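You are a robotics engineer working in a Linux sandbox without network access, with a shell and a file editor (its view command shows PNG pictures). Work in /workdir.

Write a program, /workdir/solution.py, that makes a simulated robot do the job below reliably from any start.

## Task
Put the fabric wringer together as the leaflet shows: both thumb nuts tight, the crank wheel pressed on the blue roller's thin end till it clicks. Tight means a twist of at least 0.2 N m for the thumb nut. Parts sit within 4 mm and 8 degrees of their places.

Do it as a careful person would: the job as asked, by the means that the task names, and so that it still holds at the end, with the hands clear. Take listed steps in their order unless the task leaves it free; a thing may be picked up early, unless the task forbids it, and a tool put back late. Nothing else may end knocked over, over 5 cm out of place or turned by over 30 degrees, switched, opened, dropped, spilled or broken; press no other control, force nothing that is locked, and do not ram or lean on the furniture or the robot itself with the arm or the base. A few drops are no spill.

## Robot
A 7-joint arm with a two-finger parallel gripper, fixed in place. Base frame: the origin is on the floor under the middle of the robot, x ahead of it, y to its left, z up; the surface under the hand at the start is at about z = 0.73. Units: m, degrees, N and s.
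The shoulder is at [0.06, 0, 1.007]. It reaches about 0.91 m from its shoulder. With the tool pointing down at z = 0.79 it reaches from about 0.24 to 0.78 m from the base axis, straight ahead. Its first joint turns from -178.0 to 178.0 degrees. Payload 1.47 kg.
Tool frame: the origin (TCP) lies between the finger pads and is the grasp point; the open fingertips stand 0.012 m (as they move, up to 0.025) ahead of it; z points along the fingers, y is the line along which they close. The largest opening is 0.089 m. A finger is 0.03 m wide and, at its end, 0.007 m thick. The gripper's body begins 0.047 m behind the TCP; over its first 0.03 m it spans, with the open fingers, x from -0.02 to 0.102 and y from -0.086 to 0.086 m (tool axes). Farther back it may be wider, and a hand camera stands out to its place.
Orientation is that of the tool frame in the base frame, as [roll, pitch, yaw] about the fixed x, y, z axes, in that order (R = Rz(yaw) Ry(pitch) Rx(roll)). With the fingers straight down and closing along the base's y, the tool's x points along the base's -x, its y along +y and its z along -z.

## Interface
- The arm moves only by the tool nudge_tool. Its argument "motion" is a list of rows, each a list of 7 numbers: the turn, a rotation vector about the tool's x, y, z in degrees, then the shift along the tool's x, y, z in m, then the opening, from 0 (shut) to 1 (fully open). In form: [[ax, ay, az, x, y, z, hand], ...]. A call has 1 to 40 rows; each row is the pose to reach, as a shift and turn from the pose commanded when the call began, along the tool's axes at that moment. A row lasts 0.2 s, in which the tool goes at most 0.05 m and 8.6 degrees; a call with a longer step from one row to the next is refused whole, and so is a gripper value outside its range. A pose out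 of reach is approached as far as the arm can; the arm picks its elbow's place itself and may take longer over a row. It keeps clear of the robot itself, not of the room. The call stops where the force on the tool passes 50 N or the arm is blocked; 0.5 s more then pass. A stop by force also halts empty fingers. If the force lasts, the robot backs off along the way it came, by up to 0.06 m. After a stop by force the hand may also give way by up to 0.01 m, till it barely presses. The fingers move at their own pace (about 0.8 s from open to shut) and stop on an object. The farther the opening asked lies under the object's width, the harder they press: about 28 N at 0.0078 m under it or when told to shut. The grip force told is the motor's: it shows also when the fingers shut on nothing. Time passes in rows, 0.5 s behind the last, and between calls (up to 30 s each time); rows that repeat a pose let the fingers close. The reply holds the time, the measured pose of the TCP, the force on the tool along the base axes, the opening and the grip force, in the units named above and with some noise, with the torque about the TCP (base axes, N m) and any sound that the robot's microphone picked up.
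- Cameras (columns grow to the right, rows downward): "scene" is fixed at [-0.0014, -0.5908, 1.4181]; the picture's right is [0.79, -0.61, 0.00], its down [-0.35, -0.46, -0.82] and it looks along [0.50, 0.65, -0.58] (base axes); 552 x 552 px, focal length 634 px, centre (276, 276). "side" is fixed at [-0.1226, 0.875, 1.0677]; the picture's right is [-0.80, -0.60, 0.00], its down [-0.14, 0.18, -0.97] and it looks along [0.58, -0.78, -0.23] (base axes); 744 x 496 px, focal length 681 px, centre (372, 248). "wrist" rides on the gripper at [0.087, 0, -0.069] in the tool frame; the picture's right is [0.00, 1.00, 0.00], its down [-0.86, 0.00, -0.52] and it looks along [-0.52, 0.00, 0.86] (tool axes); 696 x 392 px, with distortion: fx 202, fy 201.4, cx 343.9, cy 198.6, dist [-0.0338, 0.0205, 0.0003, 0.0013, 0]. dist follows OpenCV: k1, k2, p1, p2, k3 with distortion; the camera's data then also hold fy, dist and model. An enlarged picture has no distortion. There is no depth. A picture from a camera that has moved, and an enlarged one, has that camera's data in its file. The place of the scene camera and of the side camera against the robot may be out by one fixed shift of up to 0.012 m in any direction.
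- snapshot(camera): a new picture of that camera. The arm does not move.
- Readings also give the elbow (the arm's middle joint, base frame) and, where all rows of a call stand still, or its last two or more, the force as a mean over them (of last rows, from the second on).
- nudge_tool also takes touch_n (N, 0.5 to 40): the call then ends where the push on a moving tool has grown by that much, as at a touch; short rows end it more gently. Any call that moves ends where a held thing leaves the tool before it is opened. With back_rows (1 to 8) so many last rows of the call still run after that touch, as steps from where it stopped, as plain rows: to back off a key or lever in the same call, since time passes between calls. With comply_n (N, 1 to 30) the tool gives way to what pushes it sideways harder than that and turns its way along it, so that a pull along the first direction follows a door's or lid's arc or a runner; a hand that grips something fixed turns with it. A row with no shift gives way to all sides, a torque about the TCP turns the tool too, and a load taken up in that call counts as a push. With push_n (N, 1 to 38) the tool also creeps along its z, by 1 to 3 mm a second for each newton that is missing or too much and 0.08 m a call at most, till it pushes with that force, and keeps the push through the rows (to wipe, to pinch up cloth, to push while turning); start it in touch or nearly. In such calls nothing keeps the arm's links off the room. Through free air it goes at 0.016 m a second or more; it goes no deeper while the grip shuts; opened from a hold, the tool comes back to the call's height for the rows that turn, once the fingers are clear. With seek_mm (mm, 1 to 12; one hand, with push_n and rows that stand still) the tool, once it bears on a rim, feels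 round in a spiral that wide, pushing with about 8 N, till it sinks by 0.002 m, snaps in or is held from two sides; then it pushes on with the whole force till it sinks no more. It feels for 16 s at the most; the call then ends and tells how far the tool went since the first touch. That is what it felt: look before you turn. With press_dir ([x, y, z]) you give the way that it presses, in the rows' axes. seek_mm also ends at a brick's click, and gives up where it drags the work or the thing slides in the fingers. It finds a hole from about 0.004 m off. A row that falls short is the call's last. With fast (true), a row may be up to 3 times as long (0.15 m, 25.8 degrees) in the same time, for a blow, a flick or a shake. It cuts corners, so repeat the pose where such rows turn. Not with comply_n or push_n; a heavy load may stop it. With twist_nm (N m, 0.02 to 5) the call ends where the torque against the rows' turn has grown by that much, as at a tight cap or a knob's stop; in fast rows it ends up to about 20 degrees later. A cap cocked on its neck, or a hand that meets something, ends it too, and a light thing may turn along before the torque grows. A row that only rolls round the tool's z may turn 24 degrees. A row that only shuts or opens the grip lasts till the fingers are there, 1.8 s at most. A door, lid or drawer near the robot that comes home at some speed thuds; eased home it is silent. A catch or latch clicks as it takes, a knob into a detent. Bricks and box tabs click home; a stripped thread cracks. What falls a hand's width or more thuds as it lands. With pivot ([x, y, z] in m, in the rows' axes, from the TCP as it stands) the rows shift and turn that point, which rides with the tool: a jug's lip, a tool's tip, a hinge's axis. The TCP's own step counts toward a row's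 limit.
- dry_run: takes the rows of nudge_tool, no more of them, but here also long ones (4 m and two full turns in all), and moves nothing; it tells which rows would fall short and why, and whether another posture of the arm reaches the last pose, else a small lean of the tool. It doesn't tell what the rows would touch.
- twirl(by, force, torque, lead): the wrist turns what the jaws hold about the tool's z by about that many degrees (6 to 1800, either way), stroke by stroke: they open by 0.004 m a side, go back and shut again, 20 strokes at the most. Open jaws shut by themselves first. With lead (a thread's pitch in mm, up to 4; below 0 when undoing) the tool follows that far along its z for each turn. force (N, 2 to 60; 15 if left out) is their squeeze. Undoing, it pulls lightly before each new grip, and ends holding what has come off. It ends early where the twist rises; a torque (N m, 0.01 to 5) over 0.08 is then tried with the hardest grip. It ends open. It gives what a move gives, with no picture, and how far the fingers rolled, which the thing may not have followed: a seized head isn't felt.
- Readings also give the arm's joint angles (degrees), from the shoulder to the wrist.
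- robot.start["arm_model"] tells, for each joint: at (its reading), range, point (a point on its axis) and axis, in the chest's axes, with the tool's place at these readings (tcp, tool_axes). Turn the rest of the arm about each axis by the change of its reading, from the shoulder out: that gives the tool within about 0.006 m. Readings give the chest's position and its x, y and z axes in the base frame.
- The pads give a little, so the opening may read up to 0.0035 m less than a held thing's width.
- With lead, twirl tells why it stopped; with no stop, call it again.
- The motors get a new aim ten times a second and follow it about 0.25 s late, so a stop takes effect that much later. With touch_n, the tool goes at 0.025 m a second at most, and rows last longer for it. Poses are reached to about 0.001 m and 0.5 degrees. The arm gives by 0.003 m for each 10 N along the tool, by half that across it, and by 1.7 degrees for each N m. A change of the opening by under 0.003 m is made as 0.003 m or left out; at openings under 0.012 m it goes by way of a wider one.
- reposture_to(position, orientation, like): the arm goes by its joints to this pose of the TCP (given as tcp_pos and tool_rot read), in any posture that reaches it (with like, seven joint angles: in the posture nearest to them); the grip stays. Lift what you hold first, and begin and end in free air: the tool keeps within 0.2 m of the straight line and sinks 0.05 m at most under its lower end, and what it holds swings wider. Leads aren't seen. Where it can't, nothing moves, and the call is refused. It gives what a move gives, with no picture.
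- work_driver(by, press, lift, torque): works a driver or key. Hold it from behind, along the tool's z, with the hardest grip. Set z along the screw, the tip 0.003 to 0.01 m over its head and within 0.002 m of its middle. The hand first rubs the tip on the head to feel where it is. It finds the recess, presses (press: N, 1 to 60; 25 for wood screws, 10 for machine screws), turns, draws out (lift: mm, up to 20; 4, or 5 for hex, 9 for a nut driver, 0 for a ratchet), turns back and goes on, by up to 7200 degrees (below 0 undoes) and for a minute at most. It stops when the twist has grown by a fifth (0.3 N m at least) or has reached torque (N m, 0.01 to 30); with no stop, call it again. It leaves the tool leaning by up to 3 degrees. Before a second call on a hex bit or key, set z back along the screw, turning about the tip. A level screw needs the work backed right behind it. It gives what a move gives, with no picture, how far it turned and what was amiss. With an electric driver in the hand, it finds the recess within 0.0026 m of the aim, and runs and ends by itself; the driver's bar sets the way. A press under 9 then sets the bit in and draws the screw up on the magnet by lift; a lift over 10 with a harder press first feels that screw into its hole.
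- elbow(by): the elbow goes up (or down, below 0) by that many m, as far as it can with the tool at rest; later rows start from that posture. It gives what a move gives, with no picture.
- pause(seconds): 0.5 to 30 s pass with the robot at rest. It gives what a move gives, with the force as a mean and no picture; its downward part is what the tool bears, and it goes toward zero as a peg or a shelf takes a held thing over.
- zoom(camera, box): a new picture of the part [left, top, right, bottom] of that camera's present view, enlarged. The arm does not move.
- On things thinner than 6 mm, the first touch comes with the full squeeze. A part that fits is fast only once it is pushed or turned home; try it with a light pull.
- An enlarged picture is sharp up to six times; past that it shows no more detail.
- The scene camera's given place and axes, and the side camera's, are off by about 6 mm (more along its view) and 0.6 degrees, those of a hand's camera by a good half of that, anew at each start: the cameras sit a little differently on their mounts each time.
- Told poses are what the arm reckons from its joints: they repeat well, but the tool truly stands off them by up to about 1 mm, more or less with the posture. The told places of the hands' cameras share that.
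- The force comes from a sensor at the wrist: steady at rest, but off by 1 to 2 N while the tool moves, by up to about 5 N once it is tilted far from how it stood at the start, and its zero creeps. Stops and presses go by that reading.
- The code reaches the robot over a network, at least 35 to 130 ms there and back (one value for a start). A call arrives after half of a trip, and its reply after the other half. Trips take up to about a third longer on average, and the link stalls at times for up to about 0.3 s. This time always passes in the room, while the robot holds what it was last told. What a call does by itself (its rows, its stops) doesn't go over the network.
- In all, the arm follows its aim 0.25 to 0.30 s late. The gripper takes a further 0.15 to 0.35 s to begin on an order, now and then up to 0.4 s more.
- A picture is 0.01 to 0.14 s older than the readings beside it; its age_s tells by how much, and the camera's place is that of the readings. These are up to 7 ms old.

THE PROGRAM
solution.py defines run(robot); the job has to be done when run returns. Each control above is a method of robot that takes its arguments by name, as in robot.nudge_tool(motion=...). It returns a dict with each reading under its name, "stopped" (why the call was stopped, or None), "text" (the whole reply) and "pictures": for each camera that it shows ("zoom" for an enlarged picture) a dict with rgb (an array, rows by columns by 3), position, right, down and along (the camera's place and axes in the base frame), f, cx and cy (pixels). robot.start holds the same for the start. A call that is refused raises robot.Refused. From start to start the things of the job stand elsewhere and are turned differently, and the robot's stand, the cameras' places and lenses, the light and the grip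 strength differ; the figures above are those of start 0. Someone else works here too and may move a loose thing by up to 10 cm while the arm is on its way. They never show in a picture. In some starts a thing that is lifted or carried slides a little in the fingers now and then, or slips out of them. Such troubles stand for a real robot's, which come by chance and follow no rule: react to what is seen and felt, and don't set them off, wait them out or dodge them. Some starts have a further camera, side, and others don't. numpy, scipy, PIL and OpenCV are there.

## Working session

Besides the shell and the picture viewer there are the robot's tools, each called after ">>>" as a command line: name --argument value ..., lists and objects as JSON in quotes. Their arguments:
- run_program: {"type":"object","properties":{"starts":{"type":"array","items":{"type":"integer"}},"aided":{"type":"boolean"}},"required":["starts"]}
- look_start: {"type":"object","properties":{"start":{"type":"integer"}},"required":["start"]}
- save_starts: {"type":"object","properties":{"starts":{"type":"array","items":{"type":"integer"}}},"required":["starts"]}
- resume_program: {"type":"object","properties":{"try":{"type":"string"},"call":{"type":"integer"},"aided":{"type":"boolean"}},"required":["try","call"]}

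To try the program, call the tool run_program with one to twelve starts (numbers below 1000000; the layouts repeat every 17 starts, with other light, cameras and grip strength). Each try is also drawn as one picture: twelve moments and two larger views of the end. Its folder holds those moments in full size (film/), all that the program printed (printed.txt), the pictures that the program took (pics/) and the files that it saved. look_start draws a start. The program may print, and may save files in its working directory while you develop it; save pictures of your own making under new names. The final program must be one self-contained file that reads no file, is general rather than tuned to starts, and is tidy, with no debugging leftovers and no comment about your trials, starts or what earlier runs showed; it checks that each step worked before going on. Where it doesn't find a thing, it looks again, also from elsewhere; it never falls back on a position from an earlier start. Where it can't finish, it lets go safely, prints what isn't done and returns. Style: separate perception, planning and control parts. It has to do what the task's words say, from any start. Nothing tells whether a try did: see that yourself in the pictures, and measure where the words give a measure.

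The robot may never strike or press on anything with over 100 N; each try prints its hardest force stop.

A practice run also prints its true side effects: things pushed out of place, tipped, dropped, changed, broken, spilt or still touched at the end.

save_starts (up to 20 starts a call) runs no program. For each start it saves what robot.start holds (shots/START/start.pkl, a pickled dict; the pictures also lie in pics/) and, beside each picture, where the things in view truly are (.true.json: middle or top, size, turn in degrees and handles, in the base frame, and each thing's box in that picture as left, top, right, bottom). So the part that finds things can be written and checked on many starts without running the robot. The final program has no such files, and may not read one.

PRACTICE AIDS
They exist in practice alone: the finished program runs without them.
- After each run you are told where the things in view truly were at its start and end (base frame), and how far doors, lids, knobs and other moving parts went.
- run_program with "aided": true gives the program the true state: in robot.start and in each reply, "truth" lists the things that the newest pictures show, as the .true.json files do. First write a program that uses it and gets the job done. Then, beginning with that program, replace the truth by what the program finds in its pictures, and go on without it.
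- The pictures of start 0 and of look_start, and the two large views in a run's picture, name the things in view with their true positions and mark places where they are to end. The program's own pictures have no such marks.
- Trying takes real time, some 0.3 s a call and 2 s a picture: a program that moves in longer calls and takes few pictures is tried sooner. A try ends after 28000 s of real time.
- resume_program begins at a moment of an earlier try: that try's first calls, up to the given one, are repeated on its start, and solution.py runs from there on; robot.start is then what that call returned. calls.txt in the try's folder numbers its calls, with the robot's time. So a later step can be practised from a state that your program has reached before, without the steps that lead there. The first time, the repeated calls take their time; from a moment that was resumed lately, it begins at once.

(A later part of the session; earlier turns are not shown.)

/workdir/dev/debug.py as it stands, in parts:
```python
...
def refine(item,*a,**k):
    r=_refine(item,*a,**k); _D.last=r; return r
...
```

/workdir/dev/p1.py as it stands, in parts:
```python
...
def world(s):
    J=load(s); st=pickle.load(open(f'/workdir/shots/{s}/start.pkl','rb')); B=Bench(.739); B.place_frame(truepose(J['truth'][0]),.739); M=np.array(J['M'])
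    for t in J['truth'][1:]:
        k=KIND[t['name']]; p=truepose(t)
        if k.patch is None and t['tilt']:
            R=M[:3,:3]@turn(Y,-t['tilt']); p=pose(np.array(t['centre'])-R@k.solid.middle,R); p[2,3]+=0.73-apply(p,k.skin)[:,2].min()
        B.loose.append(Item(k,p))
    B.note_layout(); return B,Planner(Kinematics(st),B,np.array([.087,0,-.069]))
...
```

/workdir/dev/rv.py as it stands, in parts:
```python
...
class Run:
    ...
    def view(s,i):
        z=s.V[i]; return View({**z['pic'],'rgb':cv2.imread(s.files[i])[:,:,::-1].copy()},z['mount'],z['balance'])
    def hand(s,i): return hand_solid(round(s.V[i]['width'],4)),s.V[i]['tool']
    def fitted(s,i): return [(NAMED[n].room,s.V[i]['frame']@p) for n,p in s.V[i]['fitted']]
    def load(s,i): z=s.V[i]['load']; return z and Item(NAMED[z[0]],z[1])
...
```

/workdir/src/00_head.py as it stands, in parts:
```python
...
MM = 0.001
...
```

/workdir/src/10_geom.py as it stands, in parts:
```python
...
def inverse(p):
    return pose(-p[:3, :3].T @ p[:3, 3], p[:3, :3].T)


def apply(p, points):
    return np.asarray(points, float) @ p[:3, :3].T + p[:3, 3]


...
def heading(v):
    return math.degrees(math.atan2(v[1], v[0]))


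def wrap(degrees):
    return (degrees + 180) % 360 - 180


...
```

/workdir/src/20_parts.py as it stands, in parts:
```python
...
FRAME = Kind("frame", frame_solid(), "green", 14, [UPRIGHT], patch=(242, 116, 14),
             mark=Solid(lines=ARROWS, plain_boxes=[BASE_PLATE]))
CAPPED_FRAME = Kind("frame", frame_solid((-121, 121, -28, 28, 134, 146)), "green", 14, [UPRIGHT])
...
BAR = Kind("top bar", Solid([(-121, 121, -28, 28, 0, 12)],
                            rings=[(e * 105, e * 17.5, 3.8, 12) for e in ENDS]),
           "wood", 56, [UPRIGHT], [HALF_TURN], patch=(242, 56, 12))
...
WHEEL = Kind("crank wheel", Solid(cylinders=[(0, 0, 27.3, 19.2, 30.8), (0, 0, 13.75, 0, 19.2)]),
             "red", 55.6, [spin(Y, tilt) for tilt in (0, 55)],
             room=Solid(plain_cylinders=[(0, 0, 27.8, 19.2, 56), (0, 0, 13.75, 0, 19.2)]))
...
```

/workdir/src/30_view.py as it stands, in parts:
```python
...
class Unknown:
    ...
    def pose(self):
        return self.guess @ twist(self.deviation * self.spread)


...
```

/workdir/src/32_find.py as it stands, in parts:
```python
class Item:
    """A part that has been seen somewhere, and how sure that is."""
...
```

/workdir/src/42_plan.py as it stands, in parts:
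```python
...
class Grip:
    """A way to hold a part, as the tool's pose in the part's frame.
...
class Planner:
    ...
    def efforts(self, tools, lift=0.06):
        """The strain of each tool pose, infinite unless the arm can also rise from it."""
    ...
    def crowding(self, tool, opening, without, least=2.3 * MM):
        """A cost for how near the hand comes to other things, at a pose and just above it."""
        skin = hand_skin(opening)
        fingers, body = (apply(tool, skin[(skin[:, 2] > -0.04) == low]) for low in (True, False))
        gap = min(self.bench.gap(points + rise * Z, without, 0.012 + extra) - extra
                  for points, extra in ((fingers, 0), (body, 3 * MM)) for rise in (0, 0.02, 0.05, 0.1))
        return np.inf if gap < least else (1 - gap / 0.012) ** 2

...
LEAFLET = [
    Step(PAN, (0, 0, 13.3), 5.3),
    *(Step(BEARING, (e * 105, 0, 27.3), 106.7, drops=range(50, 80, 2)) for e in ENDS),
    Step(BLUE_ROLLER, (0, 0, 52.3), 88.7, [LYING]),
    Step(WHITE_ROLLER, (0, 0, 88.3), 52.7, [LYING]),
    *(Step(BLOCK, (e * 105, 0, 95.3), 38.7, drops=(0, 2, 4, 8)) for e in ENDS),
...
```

```bash
cd /workdir && cut -c1-220 runs/030_start7/log.txt | head -60; for s in 14 2 16; do echo == $s; grep -A22 -m1 "STEP drip" runs/030_start$s/log.txt | cut -c1-200; done
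```

```text
1 3s   reposture True [-83.8 -22.5  -2.2 121.9  -0.9  65.6   0.9]
14 20s calib [-2.8 -0.7 -0.3][-0.2  0.3  0.2] [ 402.6 -302.2  741.5]
18 30s   feel True from [ 0.  -0.3 -0. ] at [ 0.1  0.1 35.8] off [ 0.1  0.1 17.8] F [ 0.   0.1 -0.1] T [-2.  1.  0.] w 0.0202
19 32s touch [-2.9  0.4 -2.2][-0.2  0.3  0.2] [ 402.6 -302.2  739.3]
28 52s survey pan94 wheel89 nut89 bar87 nut86 block85 roller81 bearing80 bearing78 spring77 roller72 spring66 block66 rod64 rod64
28 52s STEP drip pan 1
34 65s   locate ('drip pan', 0.87)
34 65s  confirm drip pan pic9 [ 0.9 -1.4  2.7][ 0.  0. -0.] up 1.0 z 0.0 true[-1.2 -0.7 -0.3] tilt0
34 65s  pick drip pan cost 0.7 tilt 0 0 drop 0 open 72 [-132.   20.   53.  124.  -22.   46.   71.]
36 69s   feel False from [-0.4 -0.5 -0.4] at [310.1 -60.3  27.8] off [-0.4  0.1 -0.3] F [ 0.2  0.1 -0.1] T [-2.  3. -1.] w 0.0724
38 71s   load pic10 0.78 [ 0.1  0.2 -0.1][ 0.1  0.3 -0. ] true[1.2 0.1 0.5] tilt0 hold 0.77
43 80s   load pic11 0.59 [0.2 0.1 0. ][-0.   0.  -0.1] true[ 1.  -0.2  0.3] tilt0 
43 80s   frame pic11 0.82 0.53 [ 0.  -0.1 -0.2][0. 0. 0.]
47 88s   feel True from [ 0.2 -0.6 -0.1] at [19.2  0.6 44.9] off [0.2 0.5 3.7] F [-0.1 -0.2 -0.8] T [-8.  1. -3.] w 0.0562
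48 89s   push 6 0  at [18.9  0.6 43.5] F [-0.8 -0.1  5.1] T [30. -8.  8.] turn [ 0.3 -0.4  0. ] w 0.0562
49 90s   push 9 0  at [18.9  1.  43.4] F [0.  0.8 3.9] T [-29.  -8. -16.] turn [0. 0. 0.] w 0.0562
50 92s   push 12 0  at [18.9  1.1 43.2] F [ 0.1 -0.6  3. ] T [11. 50. -2.] turn [-0.1 -0.3  0.3] w 0.0562
50 92s   ease False 0.0 [-0.   1.6  2.3]
54 97s   load pic12 0.48 [ 0.1 -0.1  0. ][ 0. -0.  0.] true[ 0.8 -0.3  2.2] tilt1 
54 97s   frame pic12 0.83 0.53 [ 0.2 -0.   0.1][ 0.  0. -0.]
55 101s   ! nudge_tool stopped in row 13: the held thing left the tool; the commanded pose is now the measured one
55 101s SETBACK the part left the fingers ['fit', 'enter', 'aim_at', 'move', 'move']
56 102s STEP drip pan 2
80 146s survey wheel89 nut89 bar87 nut86 block85 roller81 bearing80 bearing78 spring77 roller72 spring66 block66 rod64 rod64 pan53
80 146s  inspect drip pan
81 146s   dry would fall short: row 10 (row 10: the arm would meet the robot's body; short by 0.016 m and 8.0 degrees; another posture of the arm reaches the last pose)
83 152s   reposture True [-39.1 -11.7   3.9 114.1   0.9  77.5 144.6]
88 159s   locate ('drip pan', 0.5)
88 159s  confirm drip pan pic22 [ -2.3   5.4 -11.5][0. 0. 0.] up 1.0 z -11.6 true[ 266.7 -252.    27.3] tilt5
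88 159s SETBACK the hand can't get at it ['fit', 'fetch']
88 159s STEP drip pan 3
88 159s  inspect drip pan
94 166s   locate ('drip pan', 0.53)
94 166s  confirm drip pan pic24 [-0.1 -0.3 -0.7][0. 0. 0.] up 1.0 z -12.3 true[ 266.4 -251.9   28. ] tilt5
94 166s SETBACK the hand can't get at it ['fit', 'fetch']
94 166s STEP drip pan 4
94 166s  inspect drip pan
100 173s   locate ('drip pan', 0.53)
100 173s  confirm drip pan pic26 [-0.   0.   0.1][ 0.  0. -0.] up 1.0 z -12.2 true[ 266.4 -251.9   27.9] tilt5
100 173s SETBACK the hand can't get at it ['fit', 'fetch']
100 173s STEP drip pan 5
100 173s  inspect drip pan
106 180s   locate ('drip pan', 0.52)
106 180s  confirm drip pan pic28 [-0.   0.1 -0.3][0. 0. 0.] up 1.0 z -12.5 true[ 266.6 -251.9   28.2] tilt5
106 180s SETBACK the hand can't get at it ['fit', 'fetch']
106 180s STEP drip pan 6
106 180s  inspect drip pan
112 187s   locate ('drip pan', 0.53)
112 187s  confirm drip pan pic30 [ 0.1 -0.   0. ][ 0.  0. -0.] up 1.0 z -12.5 true[ 266.5 -251.9   28.2] tilt5
112 187s SETBACK the hand can't get at it ['fit', 'fetch']
112 187s STEP drip pan 7
112 187s  inspect drip pan
118 194s   locate ('drip pan', 0.52)
118 194s  confirm drip pan pic32 [0.1 0.1 0.5][0. 0. 0.] up 1.0 z -12.0 true[ 266.6 -252.    27.7] tilt5
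118 194s SETBACK the hand can't get at it ['fit', 'fetch']
118 194s STEP drip pan 8
118 194s  inspect drip pan
124 200s   locate ('drip pan', 0.52)
124 200s  confirm drip pan pic34 [-0.1  0.1 -0.1][0. 0. 0.] up 1.0 z -12.1 true[ 266.7 -252.    27.7] tilt5
124 200s SETBACK the hand can't get at it ['fit', 'fetch']
== 14
28 52s STEP drip pan 1
34 64s   locate ('drip pan', 0.85)
34 64s  confirm drip pan pic9 [-8.1  1.3  0.7][0.  0.  0.3] up 1.0 z 0.0 true[ 1.  -1.6 -0.1] tilt0
40 69s   locate ('drip pan', 0.86)
40 69s  confirm drip pan pic11 [-0.   0.1  0. ][ 0.  0. -0.] up 1.0 z 0.0 true[ 1.  -1.5 -0.1] tilt0
40 69s  pick drip pan cost 1.0 tilt 0 0 drop 0 open 72 [12. 37.  7. 87. -5. 57. 64.]
42 73s   feel False from [-0.6  0.3 -0. ] at [310.1 -62.5  28.1] off [-0.1  0.3 -0. ] F [ 0.3 -0.4  0.4] T [6. 2. 1.] w 0.0724
44 75s   load pic12 0.81 [0.1 0.4 0. ][ 0.   0.2 -0.5] true[1.8 0.2 0.1] tilt0 hold 0.81
49 84s   load pic13 0.51 [-0.   0.5 -0. ][ 0. -0. -0.] true[ 1.4 -1.3  0.1] tilt0 
49 84s   frame pic13 0.85 0.49 [-0.6  0.2 -0.1][ 0.  0. -0.]
53 92s   feel True from [-0.3  0.3  0.6] at [17.6 -0.1 45.1] off [-0.4  0.5  4.3] F [-0.3  0.2  0.6] T [8. 2. 2.] w 0.056
54 93s   push 6 0  at [18.2 -0.1 43. ] F [ 0.1 -0.5  3.2] T [  8. -10.  -4.] turn [ 0.5  0.4 -0.1] w 0.056
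55 94s   push 9 0  at [18.3  0.4 43. ] F [-0.7 -0.7  4.1] T [ 0. -3.  1.] turn [-0.1 -0.1  0. ] w 0.056
56 96s   push 12 0  at [18.1  1.  42.9] F [ 0.4 -0.   3.4] T [-31.  32.  -1.] turn [-0.1 -0.4 -0. ] w 0.056
56 96s   ease False 0.0 [-0.1  2.   1.5]
60 101s   load pic14 0.0 [0. 0. 0.][-0.  -0.   0.1] true[ 1.4 -0.2 -1. ] tilt2 
60 101s   frame pic14 0.84 0.53 [ 0.6 -0.3 -0.1][ 0.  0. -0.]
64 108s   feel True from [-0.3 -1.2 -1. ] at [18.4 -0.8 46.8] off [ 0.  -0.8  4.3] F [ 0.5 -0.5  0.7] T [1. 1. 0.] w 0.056
65 110s   push 6 0  at [18.2 -0.6 43.7] F [-0.2  0.2  2.8] T [23.  3.  7.] turn [0.4 0.2 0.1] w 0.056
66 111s   push 9 0  at [18.3  0.1 43. ] F [-1.3 -1.2  4.1] T [ 3. -5. -6.] turn [ 0.2 -0.2  0.1] w 0.056
67 113s   push 12 0  at [18.4 -0.2 42.8] F [0.4 0.2 3.1] T [-36.  37.   1.] turn [ 0.  -0.1 -0.1] w 0.056
67 113s   ease True 0.0 [0.3 0.3 1.3]
68 114s   push 5 0  at [18.5 -0.8 42.4] F [ 1.8  1.7 -4.4] T [ 44. -22.   0.] turn [-0.4  0.3  0.1] w 0.056
== 2
28 54s STEP drip pan 1
34 68s   locate ('drip pan', 0.89)
34 68s  confirm drip pan pic9 [-8.4 -1.   0.6][0.  0.  0.4] up 1.0 z 0.0 true[-0.5  0.3 -0.4] tilt0
40 72s   locate ('drip pan', 0.89)
40 72s  confirm drip pan pic11 [-0.2 -0.1  0. ][ 0.  0. -0.] up 1.0 z 0.0 true[-0.7  0.5 -0.4] tilt0
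40 72s  pick drip pan cost 0.7 tilt 0 0 drop 0 open 72 [-43.  37.  16.  87. -11.  57.  65.]
42 76s   feel False from [ 0.1 -0.4 -0.7] at [ 26.3 398.3  28.2] off [0.4 0.3 0.1] F [ 0.   0.3 -0.1] T [-5. -1.  0.] w 0.072
44 78s   load pic12 0.82 [-0.2  0.  -0.2][ 0.  -0.1 -0.3] true[-0.3  0.2  0.6] tilt0 hold 0.78
48 84s   load pic13 0.31 [-0.1  0.  -0. ][-0.  -0.   0.2] true[-0.8  0.9  0.8] tilt0 
48 84s   frame pic13 0.85 0.51 [ 0.3 -0.2 -0.3][0. 0. 0.]
52 91s   feel True from [-0.1  0.5 -0.5] at [17.4  0.6 46.3] off [-0.2  0.3  4.4] F [0.1 0.5 0.2] T [-9.  0. -1.] w 0.056
53 92s   push 6 0  at [16.4  0.4 41.5] F [-1.  -0.2  3.8] T [ -5. -44.   6.] turn [-0.1  0.2  0.1] w 0.056
53 92s   ease True 0.0 [-1.1  0.4  0.1]
54 94s   push 5 0  at [16.5  0.4 41.7] F [ 0.8 -0.   2. ] T [-5. 79. -7.] turn [ 0.1 -0.7  0. ] w 0.056
60 103s   frame pic14 0.8 0.69 [-0.4  0.3 -0.3][ 0.  0. -0.]
63 108s   frame pic15 0.83 0.69 [ 0.4 -0.6  0.3][0. 0. 0.]
63 108s  fitted drip pan 0.73 None pic14:0.73/0.86 pic15:0.71/0.45 true[ 0.2 -1.2 -0.4] tilt0
63 108s STEP bearing 1
69 118s   locate ('bearing', 0.98)
69 118s  confirm bearing pic17 [0.6 0.4 0. ][-0.1 -0.5  1.8] up 1.0 z 0.0 true[-0.  -0.8 -0.4] tilt0
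69 118s  pick bearing cost 1.5 tilt 15 15 drop 50 open 37 [-36.  18.  25. 119.  10.  46.  78.]
71 122s   feel False from [-0.7 -0.4 -0.9] at [ 50.2 117.8  30. ] off [-0.5 -0.6 -0.5] F [ 0.1  0.  -0.2] T [0. 1. 0.] w 0.0372
73 124s   load pic18 0.98 [-0.3 -0.4  0.2][0.  0.1 0.6] true[ 1.1  0.3 -0. ] tilt0 hold 0.97
== 16
28 51s STEP drip pan 1
34 64s   locate ('drip pan', 0.9)
34 64s  confirm drip pan pic9 [ 1.7  1.6 -1.2][0.  0.  0.2] up 1.0 z 0.0 true[ 0.8  0.3 -1.3] tilt0
34 64s  pick drip pan cost 0.8 tilt 0 0 drop 0 open 72 [-5. 30. 11. 98. -7. 53. 55.]
36 68s   feel False from [ 0.1  0.1 -0.1] at [311.4 -59.8  27.7] off [-0.1 -0.3 -0.4] F [ 0.  -0.1 -0.1] T [ 1.  0. -1.] w 0.0722
38 70s   load pic10 0.8 [ 0.1  0.1 -0. ][ 0.1  0.3 -0.1] true[-0.5 -0.5  1.4] tilt0 hold 0.79
42 77s   load pic11 0.76 [-0.  -0.4 -0. ][ 0.  -0.   0.1] true[0.6 0.  1.2] tilt0 
42 77s   frame pic11 0.87 0.55 [-0.3 -0.1  0.2][0. 0. 0.]
46 84s   feel False from [-0.5  0.1 -0.2] at [-18.2  -0.   41.4] off [-0.3  0.1 -0.1] F [ 0.1  0.4 -0.1] T [-6.  3.  0.] w 0.0559
46 84s   ease True 0.0 [-0.1  0.2  0.1]
47 85s   push 5 0  at [-18.1   0.7  40.4] F [-0.4 -0.7  4.3] T [-17.  -2.  -5.] turn [-0.1 -0.1 -0. ] w 0.0559
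53 94s   frame pic12 0.8 0.71 [ 0.6  0.1 -0.6][ 0.   0.  -0.1]
53 94s  fitted drip pan 0.76 None pic12:0.76/0.53 true[-0.7  0.5 -1.2] tilt0
53 94s STEP bearing 1
59 105s   locate ('bearing', 0.96)
59 105s  confirm bearing pic14 [ 0.1 -1.1  0.5][ 0.4 -0.1 -1.1] up 1.0 z 0.0 true[-0.1  0.5 -1.3] tilt0
59 105s  pick bearing cost 1.7 tilt 15 15 drop 50 open 37 [ 10. -21.  19. 163. -13.  31.  72.]
61 109s   feel False from [-0.1 -0.3  0.9] at [  82.7 -205.5   31.3] off [-0.1 -1.   0.7] F [0.3 0.  0.3] T [ 0.  5. -1.] w 0.0374
63 110s   load pic15 0.95 [0.7 0.6 0.1][-0.1 -0.1 -0.4] true[-1.5 -0.8  1.1] tilt0 hold 0.95
67 116s   load pic16 0.9 [-0.1 -0.3 -0. ][ 0. -0.  0.] true[ 0.4 -1.5  2. ] tilt0 
67 116s   frame pic16 0.7 0.47 [0.6 0.5 0.3][ 0.  0. -0.]
69 118s   load pic17 0.87 [-0.2 -0.5 -0.1][-0.  -0.  -0.1] true[-0.4 -1.7  1.9] tilt0 
69 118s   frame pic17 0.63 0.4 [-0.4  0.  -0.4][0. 0. 0.]
```

```bash
cd /workdir && for f in runs/0[12]*/log.txt runs/030*/log.txt; do grep -H -B3 -A1 "left the tool" $f 2>/dev/null | cut -c1-150 | sed 's#runs/##; s#/log.txt##' | grep -v "^--"; done | grep -E "left the|SETBACK|pick|load" | cut -c1-140 | head -70; grep -B12 -A12 "frame didn't show" runs/030_start14/log.txt | cut -c1-160 | grep -E "frame|refind|STEP"
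```

```text
022_start0-248 405s  pick top bar cost 0.3 tilt 0 0 drop 0 open 72 [ 14.  25.  40. 114. -21.  49. -24.]
022_start0:254 415s   ! nudge_tool stopped in row 10: the held thing left the tool; the commanded pose is now the measured one
022_start0-254 415s SETBACK the part left the fingers ['fit', 'line_up', 'travel', 'move', 'move']
022_start15-225 359s  pick spring cost 0.4 tilt 0 0 drop 5 open 30 [ 52.   9.  31. 128.  -6.  45.   7.]
022_start15:231 368s   ! nudge_tool stopped in row 8: the held thing left the tool; the commanded pose is now the measured one
022_start15-231 368s SETBACK the part left the fingers ['fit', 'line_up', 'travel', 'move', 'move']
027_start7-155 267s  pick pressure block cost 0.7 tilt 0 0 drop 2 open 37 [-46. -36.  -1. 171.  -1.  46.   2.]
027_start7-159 272s   load pic35 0.9 [-0.4  0.3  0.2][-0.1  0.1 -0.1] true[ 1.5 -0.7 -0.9] tilt0 
027_start7:162 276s   ! nudge_tool stopped in row 7: the held thing left the tool; the commanded pose is now the measured one
027_start7-162 276s SETBACK the part left the fingers ['fit', 'line_up', 'aim_at', 'travel', 'move', 'move']
029_start16-271 430s  pick pressure block cost 0.6 tilt 0 0 drop 2 open 37 [ 20.  -8.  -9. 147.  -2.  41.  52.]
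029_start16-275 436s   load pic61 0.95 [-0.3  0.3  0.2][-0.1 -0.  -0.4] true[-0.7 -0.5  0.1] tilt0 hold 0.93
029_start16:278 439s   ! nudge_tool stopped in row 5: the held thing left the tool; the commanded pose is now the measured one
029_start16-278 439s SETBACK the part left the fingers ['fit', 'line_up', 'aim_at', 'travel', 'move', 'move']
030_start16-85 144s  pick bearing cost 1.4 tilt 15 15 drop 50 open 37 [ 39. -18.  33. 155.  -7.  45. -69.]
030_start16-89 150s   load pic21 0.99 [-0.5 -0.1  0.3][-0.2  0.1  0.1] true[ 1.9 -0.8  0.7] tilt0 hold 0.99
030_start16:92 153s   ! nudge_tool stopped in row 5: the held thing left the tool; the commanded pose is now the measured one
030_start16-92 153s SETBACK the part left the fingers ['fit', 'line_up', 'aim_at', 'travel', 'move', 'move']
030_start7-54 97s   load pic12 0.48 [ 0.1 -0.1  0. ][ 0. -0.  0.] true[ 0.8 -0.3  2.2] tilt1 
030_start7:55 101s   ! nudge_tool stopped in row 13: the held thing left the tool; the commanded pose is now the measured one
030_start7-55 101s SETBACK the part left the fingers ['fit', 'enter', 'aim_at', 'move', 'move']
243 374s   frame pic55 0.37 0.43 [ 0.3 -1.1 -1.3][ 0.  0. -0.]
254 388s  refind [-0.   0.8  0. ][ 0.   0.  -0.1]
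254 388s SETBACK the frame didn't show where it was ['fit', 'line_up', 'aim_at', 'sight']
254 388s STEP pressure block 2
268 410s   frame pic61 0.8 0.43 [ 0.3  1.1 -0.4][0. 0. 0.]
270 412s   frame pic62 0.83 0.37 [ 0.2 -0.1 -0.1][ 0.  0. -0.]
345 537s   frame pic79 0.34 0.35 [ 0.5 -1.7 -0.4][ 0.  0. -0.]
356 552s  refind [0.5 0.6 0.1][ 0.  0. -0.]
356 552s SETBACK the frame didn't show where it was ['fit', 'line_up', 'aim_at', 'sight']
356 552s STEP spring 2
370 574s   frame pic85 0.73 0.34 [ 0.   1.4 -0.3][ 0.  0. -0.]
372 575s   frame pic86 0.77 0.35 [-0.  -0.2 -0.3][ 0.  0. -0.]
```

```bash
cd /workdir && cat dev/showframe.py; OMP_NUM_THREADS=1 python dev/showframe.py 030_start14:55 030_start14:61 030_start14:79 030_start14:85; grep -E " frame pic" runs/030_start14/log.txt | awk '{printf "%s:%s ", $4,$5}'; echo;  grep -E " frame pic" runs/030_start2/log.txt | awk '{printf "%s:%s ", $4,$5}'
```

```text
exec(open('/workdir/dev/rv.py').read())
ims=[]
for a in sys.argv[1:]:
    n,i=a.split(':'); R=Run(n); i=int(i); v=R.view(i); l=R.load(i); T=R.V[i]['tool']
    sc=[R.hand(i),*R.fitted(i)]+([(l.kind.room,T@l.pose)] if l else [])
    S=Sighting.of(v,FRAME.solid,R.V[i]['frame'],screens=sc)
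    ims.append(label(overlay(v,[S],1.3),f'{a} share {S.share:.2f} n {len(S.points)} sup {S.support():.2f}'))
sheet(ims,2)
pic13:0.85 pic14:0.84 pic15:0.77 pic16:0.86 pic20:0.79 pic21:0.78 pic22:0.9 pic26:0.83 pic27:0.82 pic28:0.89 pic32:0.94 pic33:0.91 pic34:0.8 pic38:0.86 pic39:0.9 pic40:0.82 pic48:0.83 pic49:0.74 pic50:0.87 pic55:0.37 pic61:0.8 pic62:0.83 pic63:0.91 pic67:0.84 pic68:0.76 pic69:0.73 pic79:0.34 pic85:0.73 pic86:0.77 pic87:0.73 pic91:0.75 pic93:0.8 pic97:0.79 pic98:0.78 pic99:0.71 pic109:0.76 pic110:0.7 pic111:0.83 pic115:0.79 pic116:0.52 pic117:0.73 pic121:0.62 pic122:0.8 pic123:0.9 pic127:0.74 pic128:0.81 pic129:0.83 
pic13:0.85 pic14:0.8 pic15:0.83 pic19:0.85 pic20:0.88 pic21:0.88 pic31:0.83 pic32:0.79 pic33:0.88 pic37:0.79 pic38:0.83 pic39:0.87 pic43:0.79 pic44:0.82 pic45:0.84 pic49:0.9 pic50:0.85 pic51:0.81 pic55:0.86 pic56:0.85 pic57:0.86 pic63:0.79 pic64:0.82 pic65:0.88 pic69:0.83 pic70:0.83 pic71:0.79 pic75:0.67 pic77:0.82 pic81:0.62 pic82:0.59 pic83:0.57 pic87:0.89 pic88:0.86 pic89:0.65 pic93:0.75 pic94:0.59 pic95:0.61 pic96:0.38 pic97:0.81 pic101:0.76 pic102:0.95 pic103:0.55 pic107:0.86 pic108:0.86 pic109:0.66 
```

View /workdir/dev/m.png

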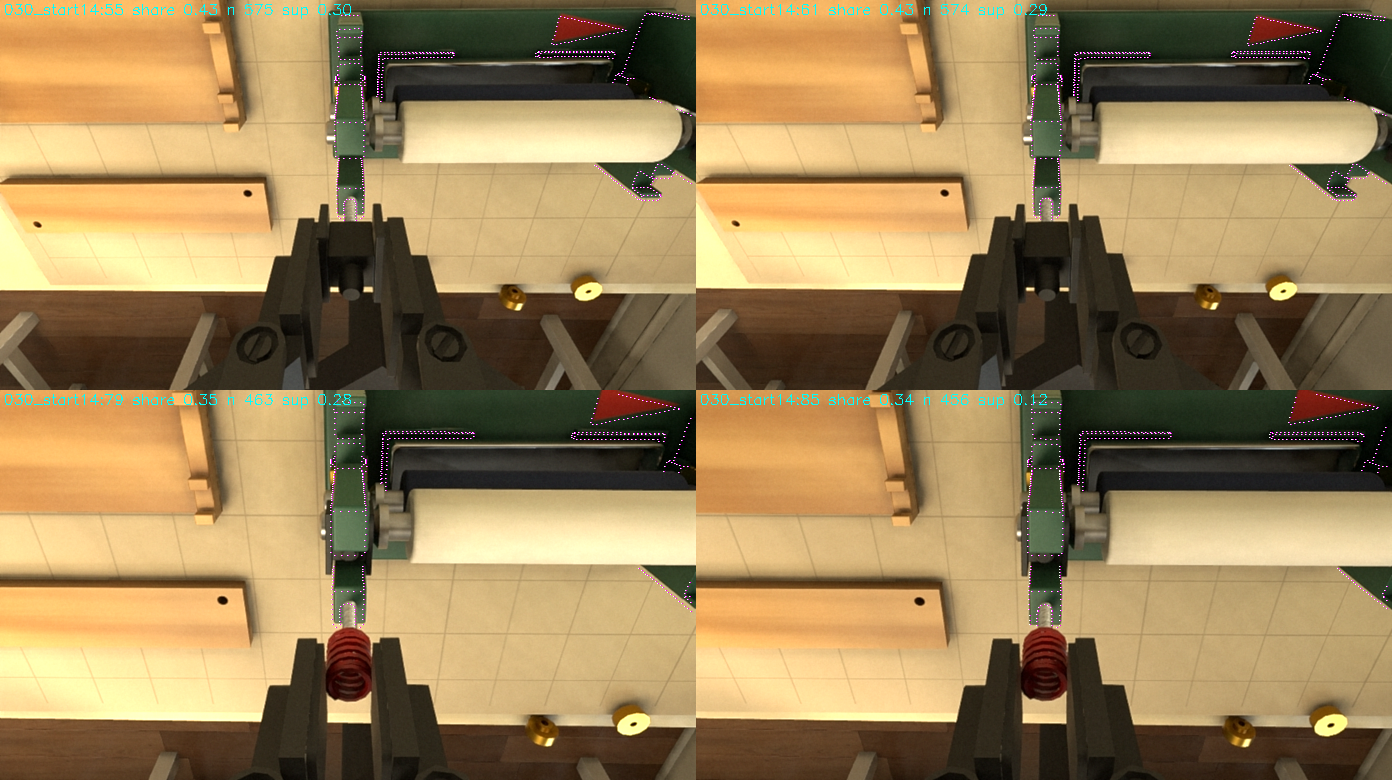

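```bash
cd /workdir && cat dev/ed.py dev/rv.py dev/st.py dev/p1.py && cat > dev/t1.py <<'E'
exec(open('/workdir/dev/rv.py').read())
for n,i in (('030_start14',55),('030_start14',79),('030_start14',116),('030_start14',121),('030_start2',96),('030_start2',83),('030_start2',82),('030_start2',103),('030_start2',94)):
    R=Run(n); v=R.view(i); l=R.load(i); T=R.V[i]['tool']; F=R.V[i]['frame']
    capped=any(k=='top bar' for k,_ in R.V[i]['fitted'])
    sc=[R.hand(i)]+([(l.kind.room,T@l.pose)] if l else [])+[b for b in R.fitted(i) if b[0] is not BAR.room and b[0] is not FRAME.solid]
    out=[]
    for d in ((0,0,0),(0,2,0),(0,-2,0),(2,0,0),(-2,0,0)):
        seen=Item(CAPPED_FRAME if capped else FRAME,pose(F[:3,3]*(1,1,0)+R.V[i]['height']*Z,F[:3,:3])@pose(np.array(d)*MM))
        for reach in (4*MM if d==(0,0,0) else 2*MM,2*MM): seen=refine(seen,[v],(4,4,1,0,0,.05),reach,[sc])
        out.append(f"{seen.merit:.2f}{((inverse(F)@seen.pose)[:3,3]*1e3).round(1)}")
    print(n,i,*out)
E
OMP_NUM_THREADS=1 python dev/t1.py
```

```text
import glob
def sub(prefix,old,new,count=1):
    f=glob.glob(f'/workdir/src/{prefix}*')[0]; s=open(f).read()
    assert s.count(old)>=1,(f,old[:70]); assert count==0 or s.count(old)==count,(f,'count',s.count(old),old[:70])
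    open(f,'w').write(s.replace(old,new))
def redo(prefix,start,end,new):
    """replace from the line starting with start up to (not including) end"""
    f=glob.glob(f'/workdir/src/{prefix}*')[0]; s=open(f).read()
    assert s.count(start)==1,(f,s.count(start),start); i=s.index(start); j=len(s) if end is None else s.index(end,i+1)
    open(f,'w').write(s[:i]+new+s[j:])
exec(open('/workdir/dev/lib.py').read())
NAMED={k.name:k for k in [FRAME]+LONG_KINDS+SMALL_KINDS}
class Run:
    def __init__(s,name):
        s.d=glob.glob(f'/workdir/runs/{name}')[0]; s.V=pickle.load(open(s.d+'/views.pkl','rb')); s.files=sorted(glob.glob(s.d+'/pics/*_zoom.png'),key=lambda f:int(f.split('/')[-1].split("_")[0]))[-len(s.V):]
    def view(s,i):
        z=s.V[i]; return View({**z['pic'],'rgb':cv2.imread(s.files[i])[:,:,::-1].copy()},z['mount'],z['balance'])
    def hand(s,i): return hand_solid(round(s.V[i]['width'],4)),s.V[i]['tool']
    def fitted(s,i): return [(NAMED[n].room,s.V[i]['frame']@p) for n,p in s.V[i]['fitted']]
    def load(s,i): z=s.V[i]['load']; return z and Item(NAMED[z[0]],z[1])
def crop(im,v,P,half,size=348):
    c=v.project(P); h=half*v.scale(P); k=size/(2*h)
    return cv2.warpAffine(im,np.array([[k,0,size/2-k*(c[0]-.5)],[0,k,size/2-k*(c[1]-.5)]]),(size,size),flags=cv2.INTER_CUBIC),lambda p:(p-c)*k+size/2
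def closeup(v,P,half,sightings,size=348,gain=1.6):
    im,f=crop(np.clip(v.rgb[:,:,::-1]*float(gain),0,255).astype(np.uint8),v,P,half,size)
    for s,col in zip(sightings,[(255,0,255),(0,255,255),(255,255,0)]):
        for p in f(s.trace()[1]): cv2.circle(im,(int(p[0]),int(p[1])),1,col,-1)
    return im
exec(open('/workdir/dev/rv.py').read())
def state(name,call,pic=None):
    R=Run(name); S=pickle.loads(pickle.load(open(R.d+'/states.pkl','rb'))[call]); B=Bench(0); B.__dict__.update(S['bench'])
    B.fitted=[(NAMED[n],p) for n,p in S['fitted']]; B.loose=[Item(NAMED[n],p,m) for n,p,m in (S['loose'] if pic is None else R.V[pic]['loose'])]
    B.cradles=[(NAMED[n].cradle,p) for n,p in S['cradles']]
    return R,B,Planner(Kinematics(S['start']),B,np.array([.087,0,-.069]))
def tilt(T): return round(angle_between(T[:3,2],-Z))
exec(open('/workdir/dev/lib.py').read())
PP=pickle.load(open('/workdir/dev/poses.pkl','rb')); Ms=pickle.load(open('/workdir/dev/mounts.pkl','rb'))
def tilt(T): return angle_between(T[:3,2],-Z)
def world(s):
    J=load(s); st=pickle.load(open(f'/workdir/shots/{s}/start.pkl','rb')); B=Bench(.739); B.place_frame(truepose(J['truth'][0]),.739); M=np.array(J['M'])
    for t in J['truth'][1:]:
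        k=KIND[t['name']]; p=truepose(t)
        if k.patch is None and t['tilt']:
            R=M[:3,:3]@turn(Y,-t['tilt']); p=pose(np.array(t['centre'])-R@k.solid.middle,R); p[2,3]+=0.73-apply(p,k.skin)[:,2].min()
        B.loose.append(Item(k,p))
    B.note_layout(); return B,Planner(Kinematics(st),B,np.array([.087,0,-.069]))
if __name__=='__main__':
  for s in map(int,sys.argv[1:]):
    B,P=world(s); out=[]; t0=time.time()
    for step in LEAFLET:
        k=step.kind; txt=k.name.split()[-1][:3]
        items=[i for i in B.loose if i.kind is k]
        for rnd in range(4):
            plans=[(P.plan_fitting(i,step),i) for i in items]; good=[p for p in plans if p[0]]
            if good: break
            i=items[0]; sp=P.plan_shifting(i) if k.patch is None else None
            if not sp: break
            txt+=f'<shift {sp.cost:.1f} t{tilt(sp.pick):.0f}>{tilt(sp.goal@sp.grip.pose):.0f}>'; i.pose=sp.goal
        if not good: out.append(txt+' NONE'); B.loose.remove(items[0]); B.fitted.append((k,step.seats[0])); continue
        p,i=min(good,key=lambda p:p[0].cost); a,b=tilt(p.pick),tilt(p.goal@p.grip.pose)
        out.append(f'{txt}{p.cost:.1f}'+(f'(t{a:.0f}>{b:.0f})' if a+b>1 else '')+(f'd{p.drop*1e3:.0f}' if k in(ROD,) or(k is BLOCK and p.drop) else '')+('n' if p.opening-p.grip.width<.01 else ''))
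        B.loose.remove(i); B.fitted.append((k,step.seats[0]))
    print(s,f'{time.time()-t0:.0f}s',*out,flush=True)
030_start14 55 0.36[ 0.3 -1.1 -1.3] 0.79[ 0.2  1.8 -0.9] 0.35[ 0.3 -2.1 -1.4] 0.43[ 0.6 -0.5  1.5] 0.32[-2.5 -0.6  1.4]
030_start14 79 0.33[ 0.5 -1.7 -0.5] 0.72[ 0.6  2.1 -0.4] 0.33[ 0.5 -1.7 -0.5] 0.33[ 0.6 -0.8 -0.4] 0.34[-2.4 -0.6  0.5]
030_start14 116 0.43[-0.   0.1  0.3] 0.25[ 0.8  2.  -0.6] 0.61[1.  0.1 0.3] 0.54[1.8 0.1 0.3] 0.49[-1.2  0.2  0.4]
030_start14 121 0.54[-0.9 -0.1 -0.9] 0.41[-1.   2.7 -1.7] 0.54[-0.9 -0.1 -1. ] 0.56[ 0.8 -0.7 -0.2] 0.54[-0.9 -0.1 -1. ]
030_start2 96 0.42[-2.   1.7  2.2] 0.47[-0.3  1.7  2.3] 0.18[ 0.2 -1.9  1.8] 0.45[0.3 0.5 2. ] 0.45[0.3 0.5 2. ]
030_start2 83 0.48[-0.3  1.2  0.5] 0.47[-0.3  1.2  0.5] 0.55[-0.2  0.  -0.3] 0.55[-0.2  0.  -0.3] 0.55[-0.2  0.  -0.3]
030_start2 82 0.51[ 0.2 -1.  -0.2] 0.55[0.1 0.1 0. ] 0.51[ 0.2 -1.  -0.2] 0.55[ 0.1  0.  -0.1] 0.55[ 0.1  0.  -0.1]
030_start2 103 0.39[-0.6  1.2  2.8] 0.60[-0.6  2.4 -0.4] 0.37[-0.7 -1.8 -0.4] 0.39[-0.6  1.1 -0.3] 0.39[-0.6  1.1 -0.3]
030_start2 94 0.50[ 0.3 -0.3  0.7] 0.50[ 0.3 -0.3  0.7] 0.50[ 0.3 -0.3  0.7] 0.76[ 1.4 -0.3  0.7] 0.46[-2.7 -0.1  0.7]
```

```bash
cd /workdir && cat > dev/t2.py <<'E'
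__name__='x'
exec(open('/workdir/dev/p1.py').read())
for s in range(17):
    B,P=world(s); F=B.frame; w=apply(F,(0.1455,0,0.052)); o=(F[:3,3]-P.kinematics.shoulder)
    print(s,'frame',F[:2,3].round(3),'r',round(np.hypot(*o[:2]),3),'crank vs outward',round(wrap(heading(F[:3,0])-heading(o))),'wheel r',round(np.hypot(*(w-P.kinematics.shoulder)[:2]),3), 'outward', round(wrap(heading(B.outward)-heading(o))))
B,P=world(12); F=B.frame
for st in LEAFLET[:-1]: B.fitted.append((st.kind,st.seats[0]))
B.loose=[i for i in B.loose if i.kind is WHEEL]
st=LEAFLET[-1]
for t in (55,65,70,75,80,85,90,95):
  for side in (0,-8,8):
    r=[]
    for sg in (1,-1):
        g=Grip(WHEEL.across,(0,0,25),Y,-Z,11.6,side,sg*t); best=(9,None)
        tools=[F@s@g.pose for s in st.seats]; e=P.efforts(tools,0.018); c=[P.crowding(T,WHEEL.across+.006,None) for T in tools]
        r.append(' '.join(f'{i*30}:{a:.1f}/{b:.1f}' for i,(a,b) in enumerate(zip(e,c)) if np.isfinite(a)))
    print(t,side,r)
E
OMP_NUM_THREADS=1 python dev/t2.py
```

```text
0 frame [0.5 0.1] r 0.451 crank vs outward -103 wheel r 0.441 outward -10
1 frame [0.44 0.47] r 0.599 crank vs outward -96 wheel r 0.601 outward -3
2 frame [0.61 0.08] r 0.555 crank vs outward 173 wheel r 0.411 outward -5
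3 frame [0.44 0.47] r 0.599 crank vs outward -96 wheel r 0.601 outward -3
4 frame [0.48 0.43] r 0.605 crank vs outward -91 wheel r 0.619 outward 1
5 frame [ 0.49 -0.03] r 0.429 crank vs outward -86 wheel r 0.462 outward 7
6 frame [ 0.54 -0.15] r 0.507 crank vs outward -71 wheel r 0.571 outward 21
7 frame [ 0.4 -0.3] r 0.457 crank vs outward -95 wheel r 0.468 outward -2
8 frame [0.42 0.48] r 0.602 crank vs outward -94 wheel r 0.609 outward -5
9 frame [0.42 0.35] r 0.506 crank vs outward -89 wheel r 0.53 outward 4
10 frame [0.48 0.43] r 0.6 crank vs outward -91 wheel r 0.615 outward 2
11 frame [0.64 0.02] r 0.578 crank vs outward -92 wheel r 0.591 outward 1
12 frame [0.49 0.34] r 0.552 crank vs outward 3 wheel r 0.698 outward 10
13 frame [0.44 0.41] r 0.556 crank vs outward -93 wheel r 0.567 outward 0
14 frame [0.47 0.44] r 0.606 crank vs outward -91 wheel r 0.621 outward 2
15 frame [0.4 0.5] r 0.607 crank vs outward -101 wheel r 0.597 outward -8
16 frame [0.46 0.31] r 0.511 crank vs outward -84 wheel r 0.546 outward 9
55 0 ['', '']
55 -8 ['', '']
55 8 ['', '']
65 0 ['', '']
65 -8 ['', '']
65 8 ['', '']
70 0 ['', '']
70 -8 ['', '']
70 8 ['', '']
75 0 ['', '']
75 -8 ['', '']
75 8 ['', '']
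80 0 ['', '']
80 -8 ['', '']
80 8 ['', '']
85 0 ['180:0.5/inf', '']
85 -8 ['', '330:2.3/inf']
85 8 ['150:0.5/inf 180:0.4/inf', '']
90 0 ['150:0.4/inf 180:0.3/inf 210:0.5/inf', '30:1.9/inf 330:1.9/inf']
90 -8 ['150:0.5/inf 180:0.3/inf 210:0.6/inf', '30:1.7/inf 300:1.9/inf 330:1.8/inf']
90 8 ['120:0.8/inf 150:0.4/inf 180:0.3/inf 210:0.4/inf', '30:2.1/inf 330:2.1/inf']
95 0 ['120:0.7/inf 150:0.4/inf 180:0.3/inf 210:0.4/inf', '30:1.5/inf 60:1.9/inf 300:1.5/inf 330:1.6/inf']
95 -8 ['120:0.8/inf 150:0.4/inf 180:0.3/inf 210:0.4/inf', '30:1.4/inf 60:1.6/inf 300:1.4/inf 330:1.5/inf']
95 8 ['120:0.7/inf 150:0.4/inf 180:0.2/inf 210:0.4/inf 240:0.8/inf', '30:1.6/inf 300:1.6/inf 330:1.7/inf']
```

```bash
cd /workdir && ls shots/12/pics; python - <<'E'
import cv2,glob
a=[cv2.imread(f) for f in sorted(glob.glob('/workdir/shots/12/pics/*scene.png'))][0]
cv2.imwrite('/workdir/dev/m.png',cv2.resize(a,None,fx=1.8,fy=1.8,interpolation=cv2.INTER_CUBIC))
E
```

```text
000_scene.json
000_scene.png
000_scene.true.json
000_side.json
000_side.png
000_side.true.json
000_wrist.json
000_wrist.png
000_wrist.true.json
```

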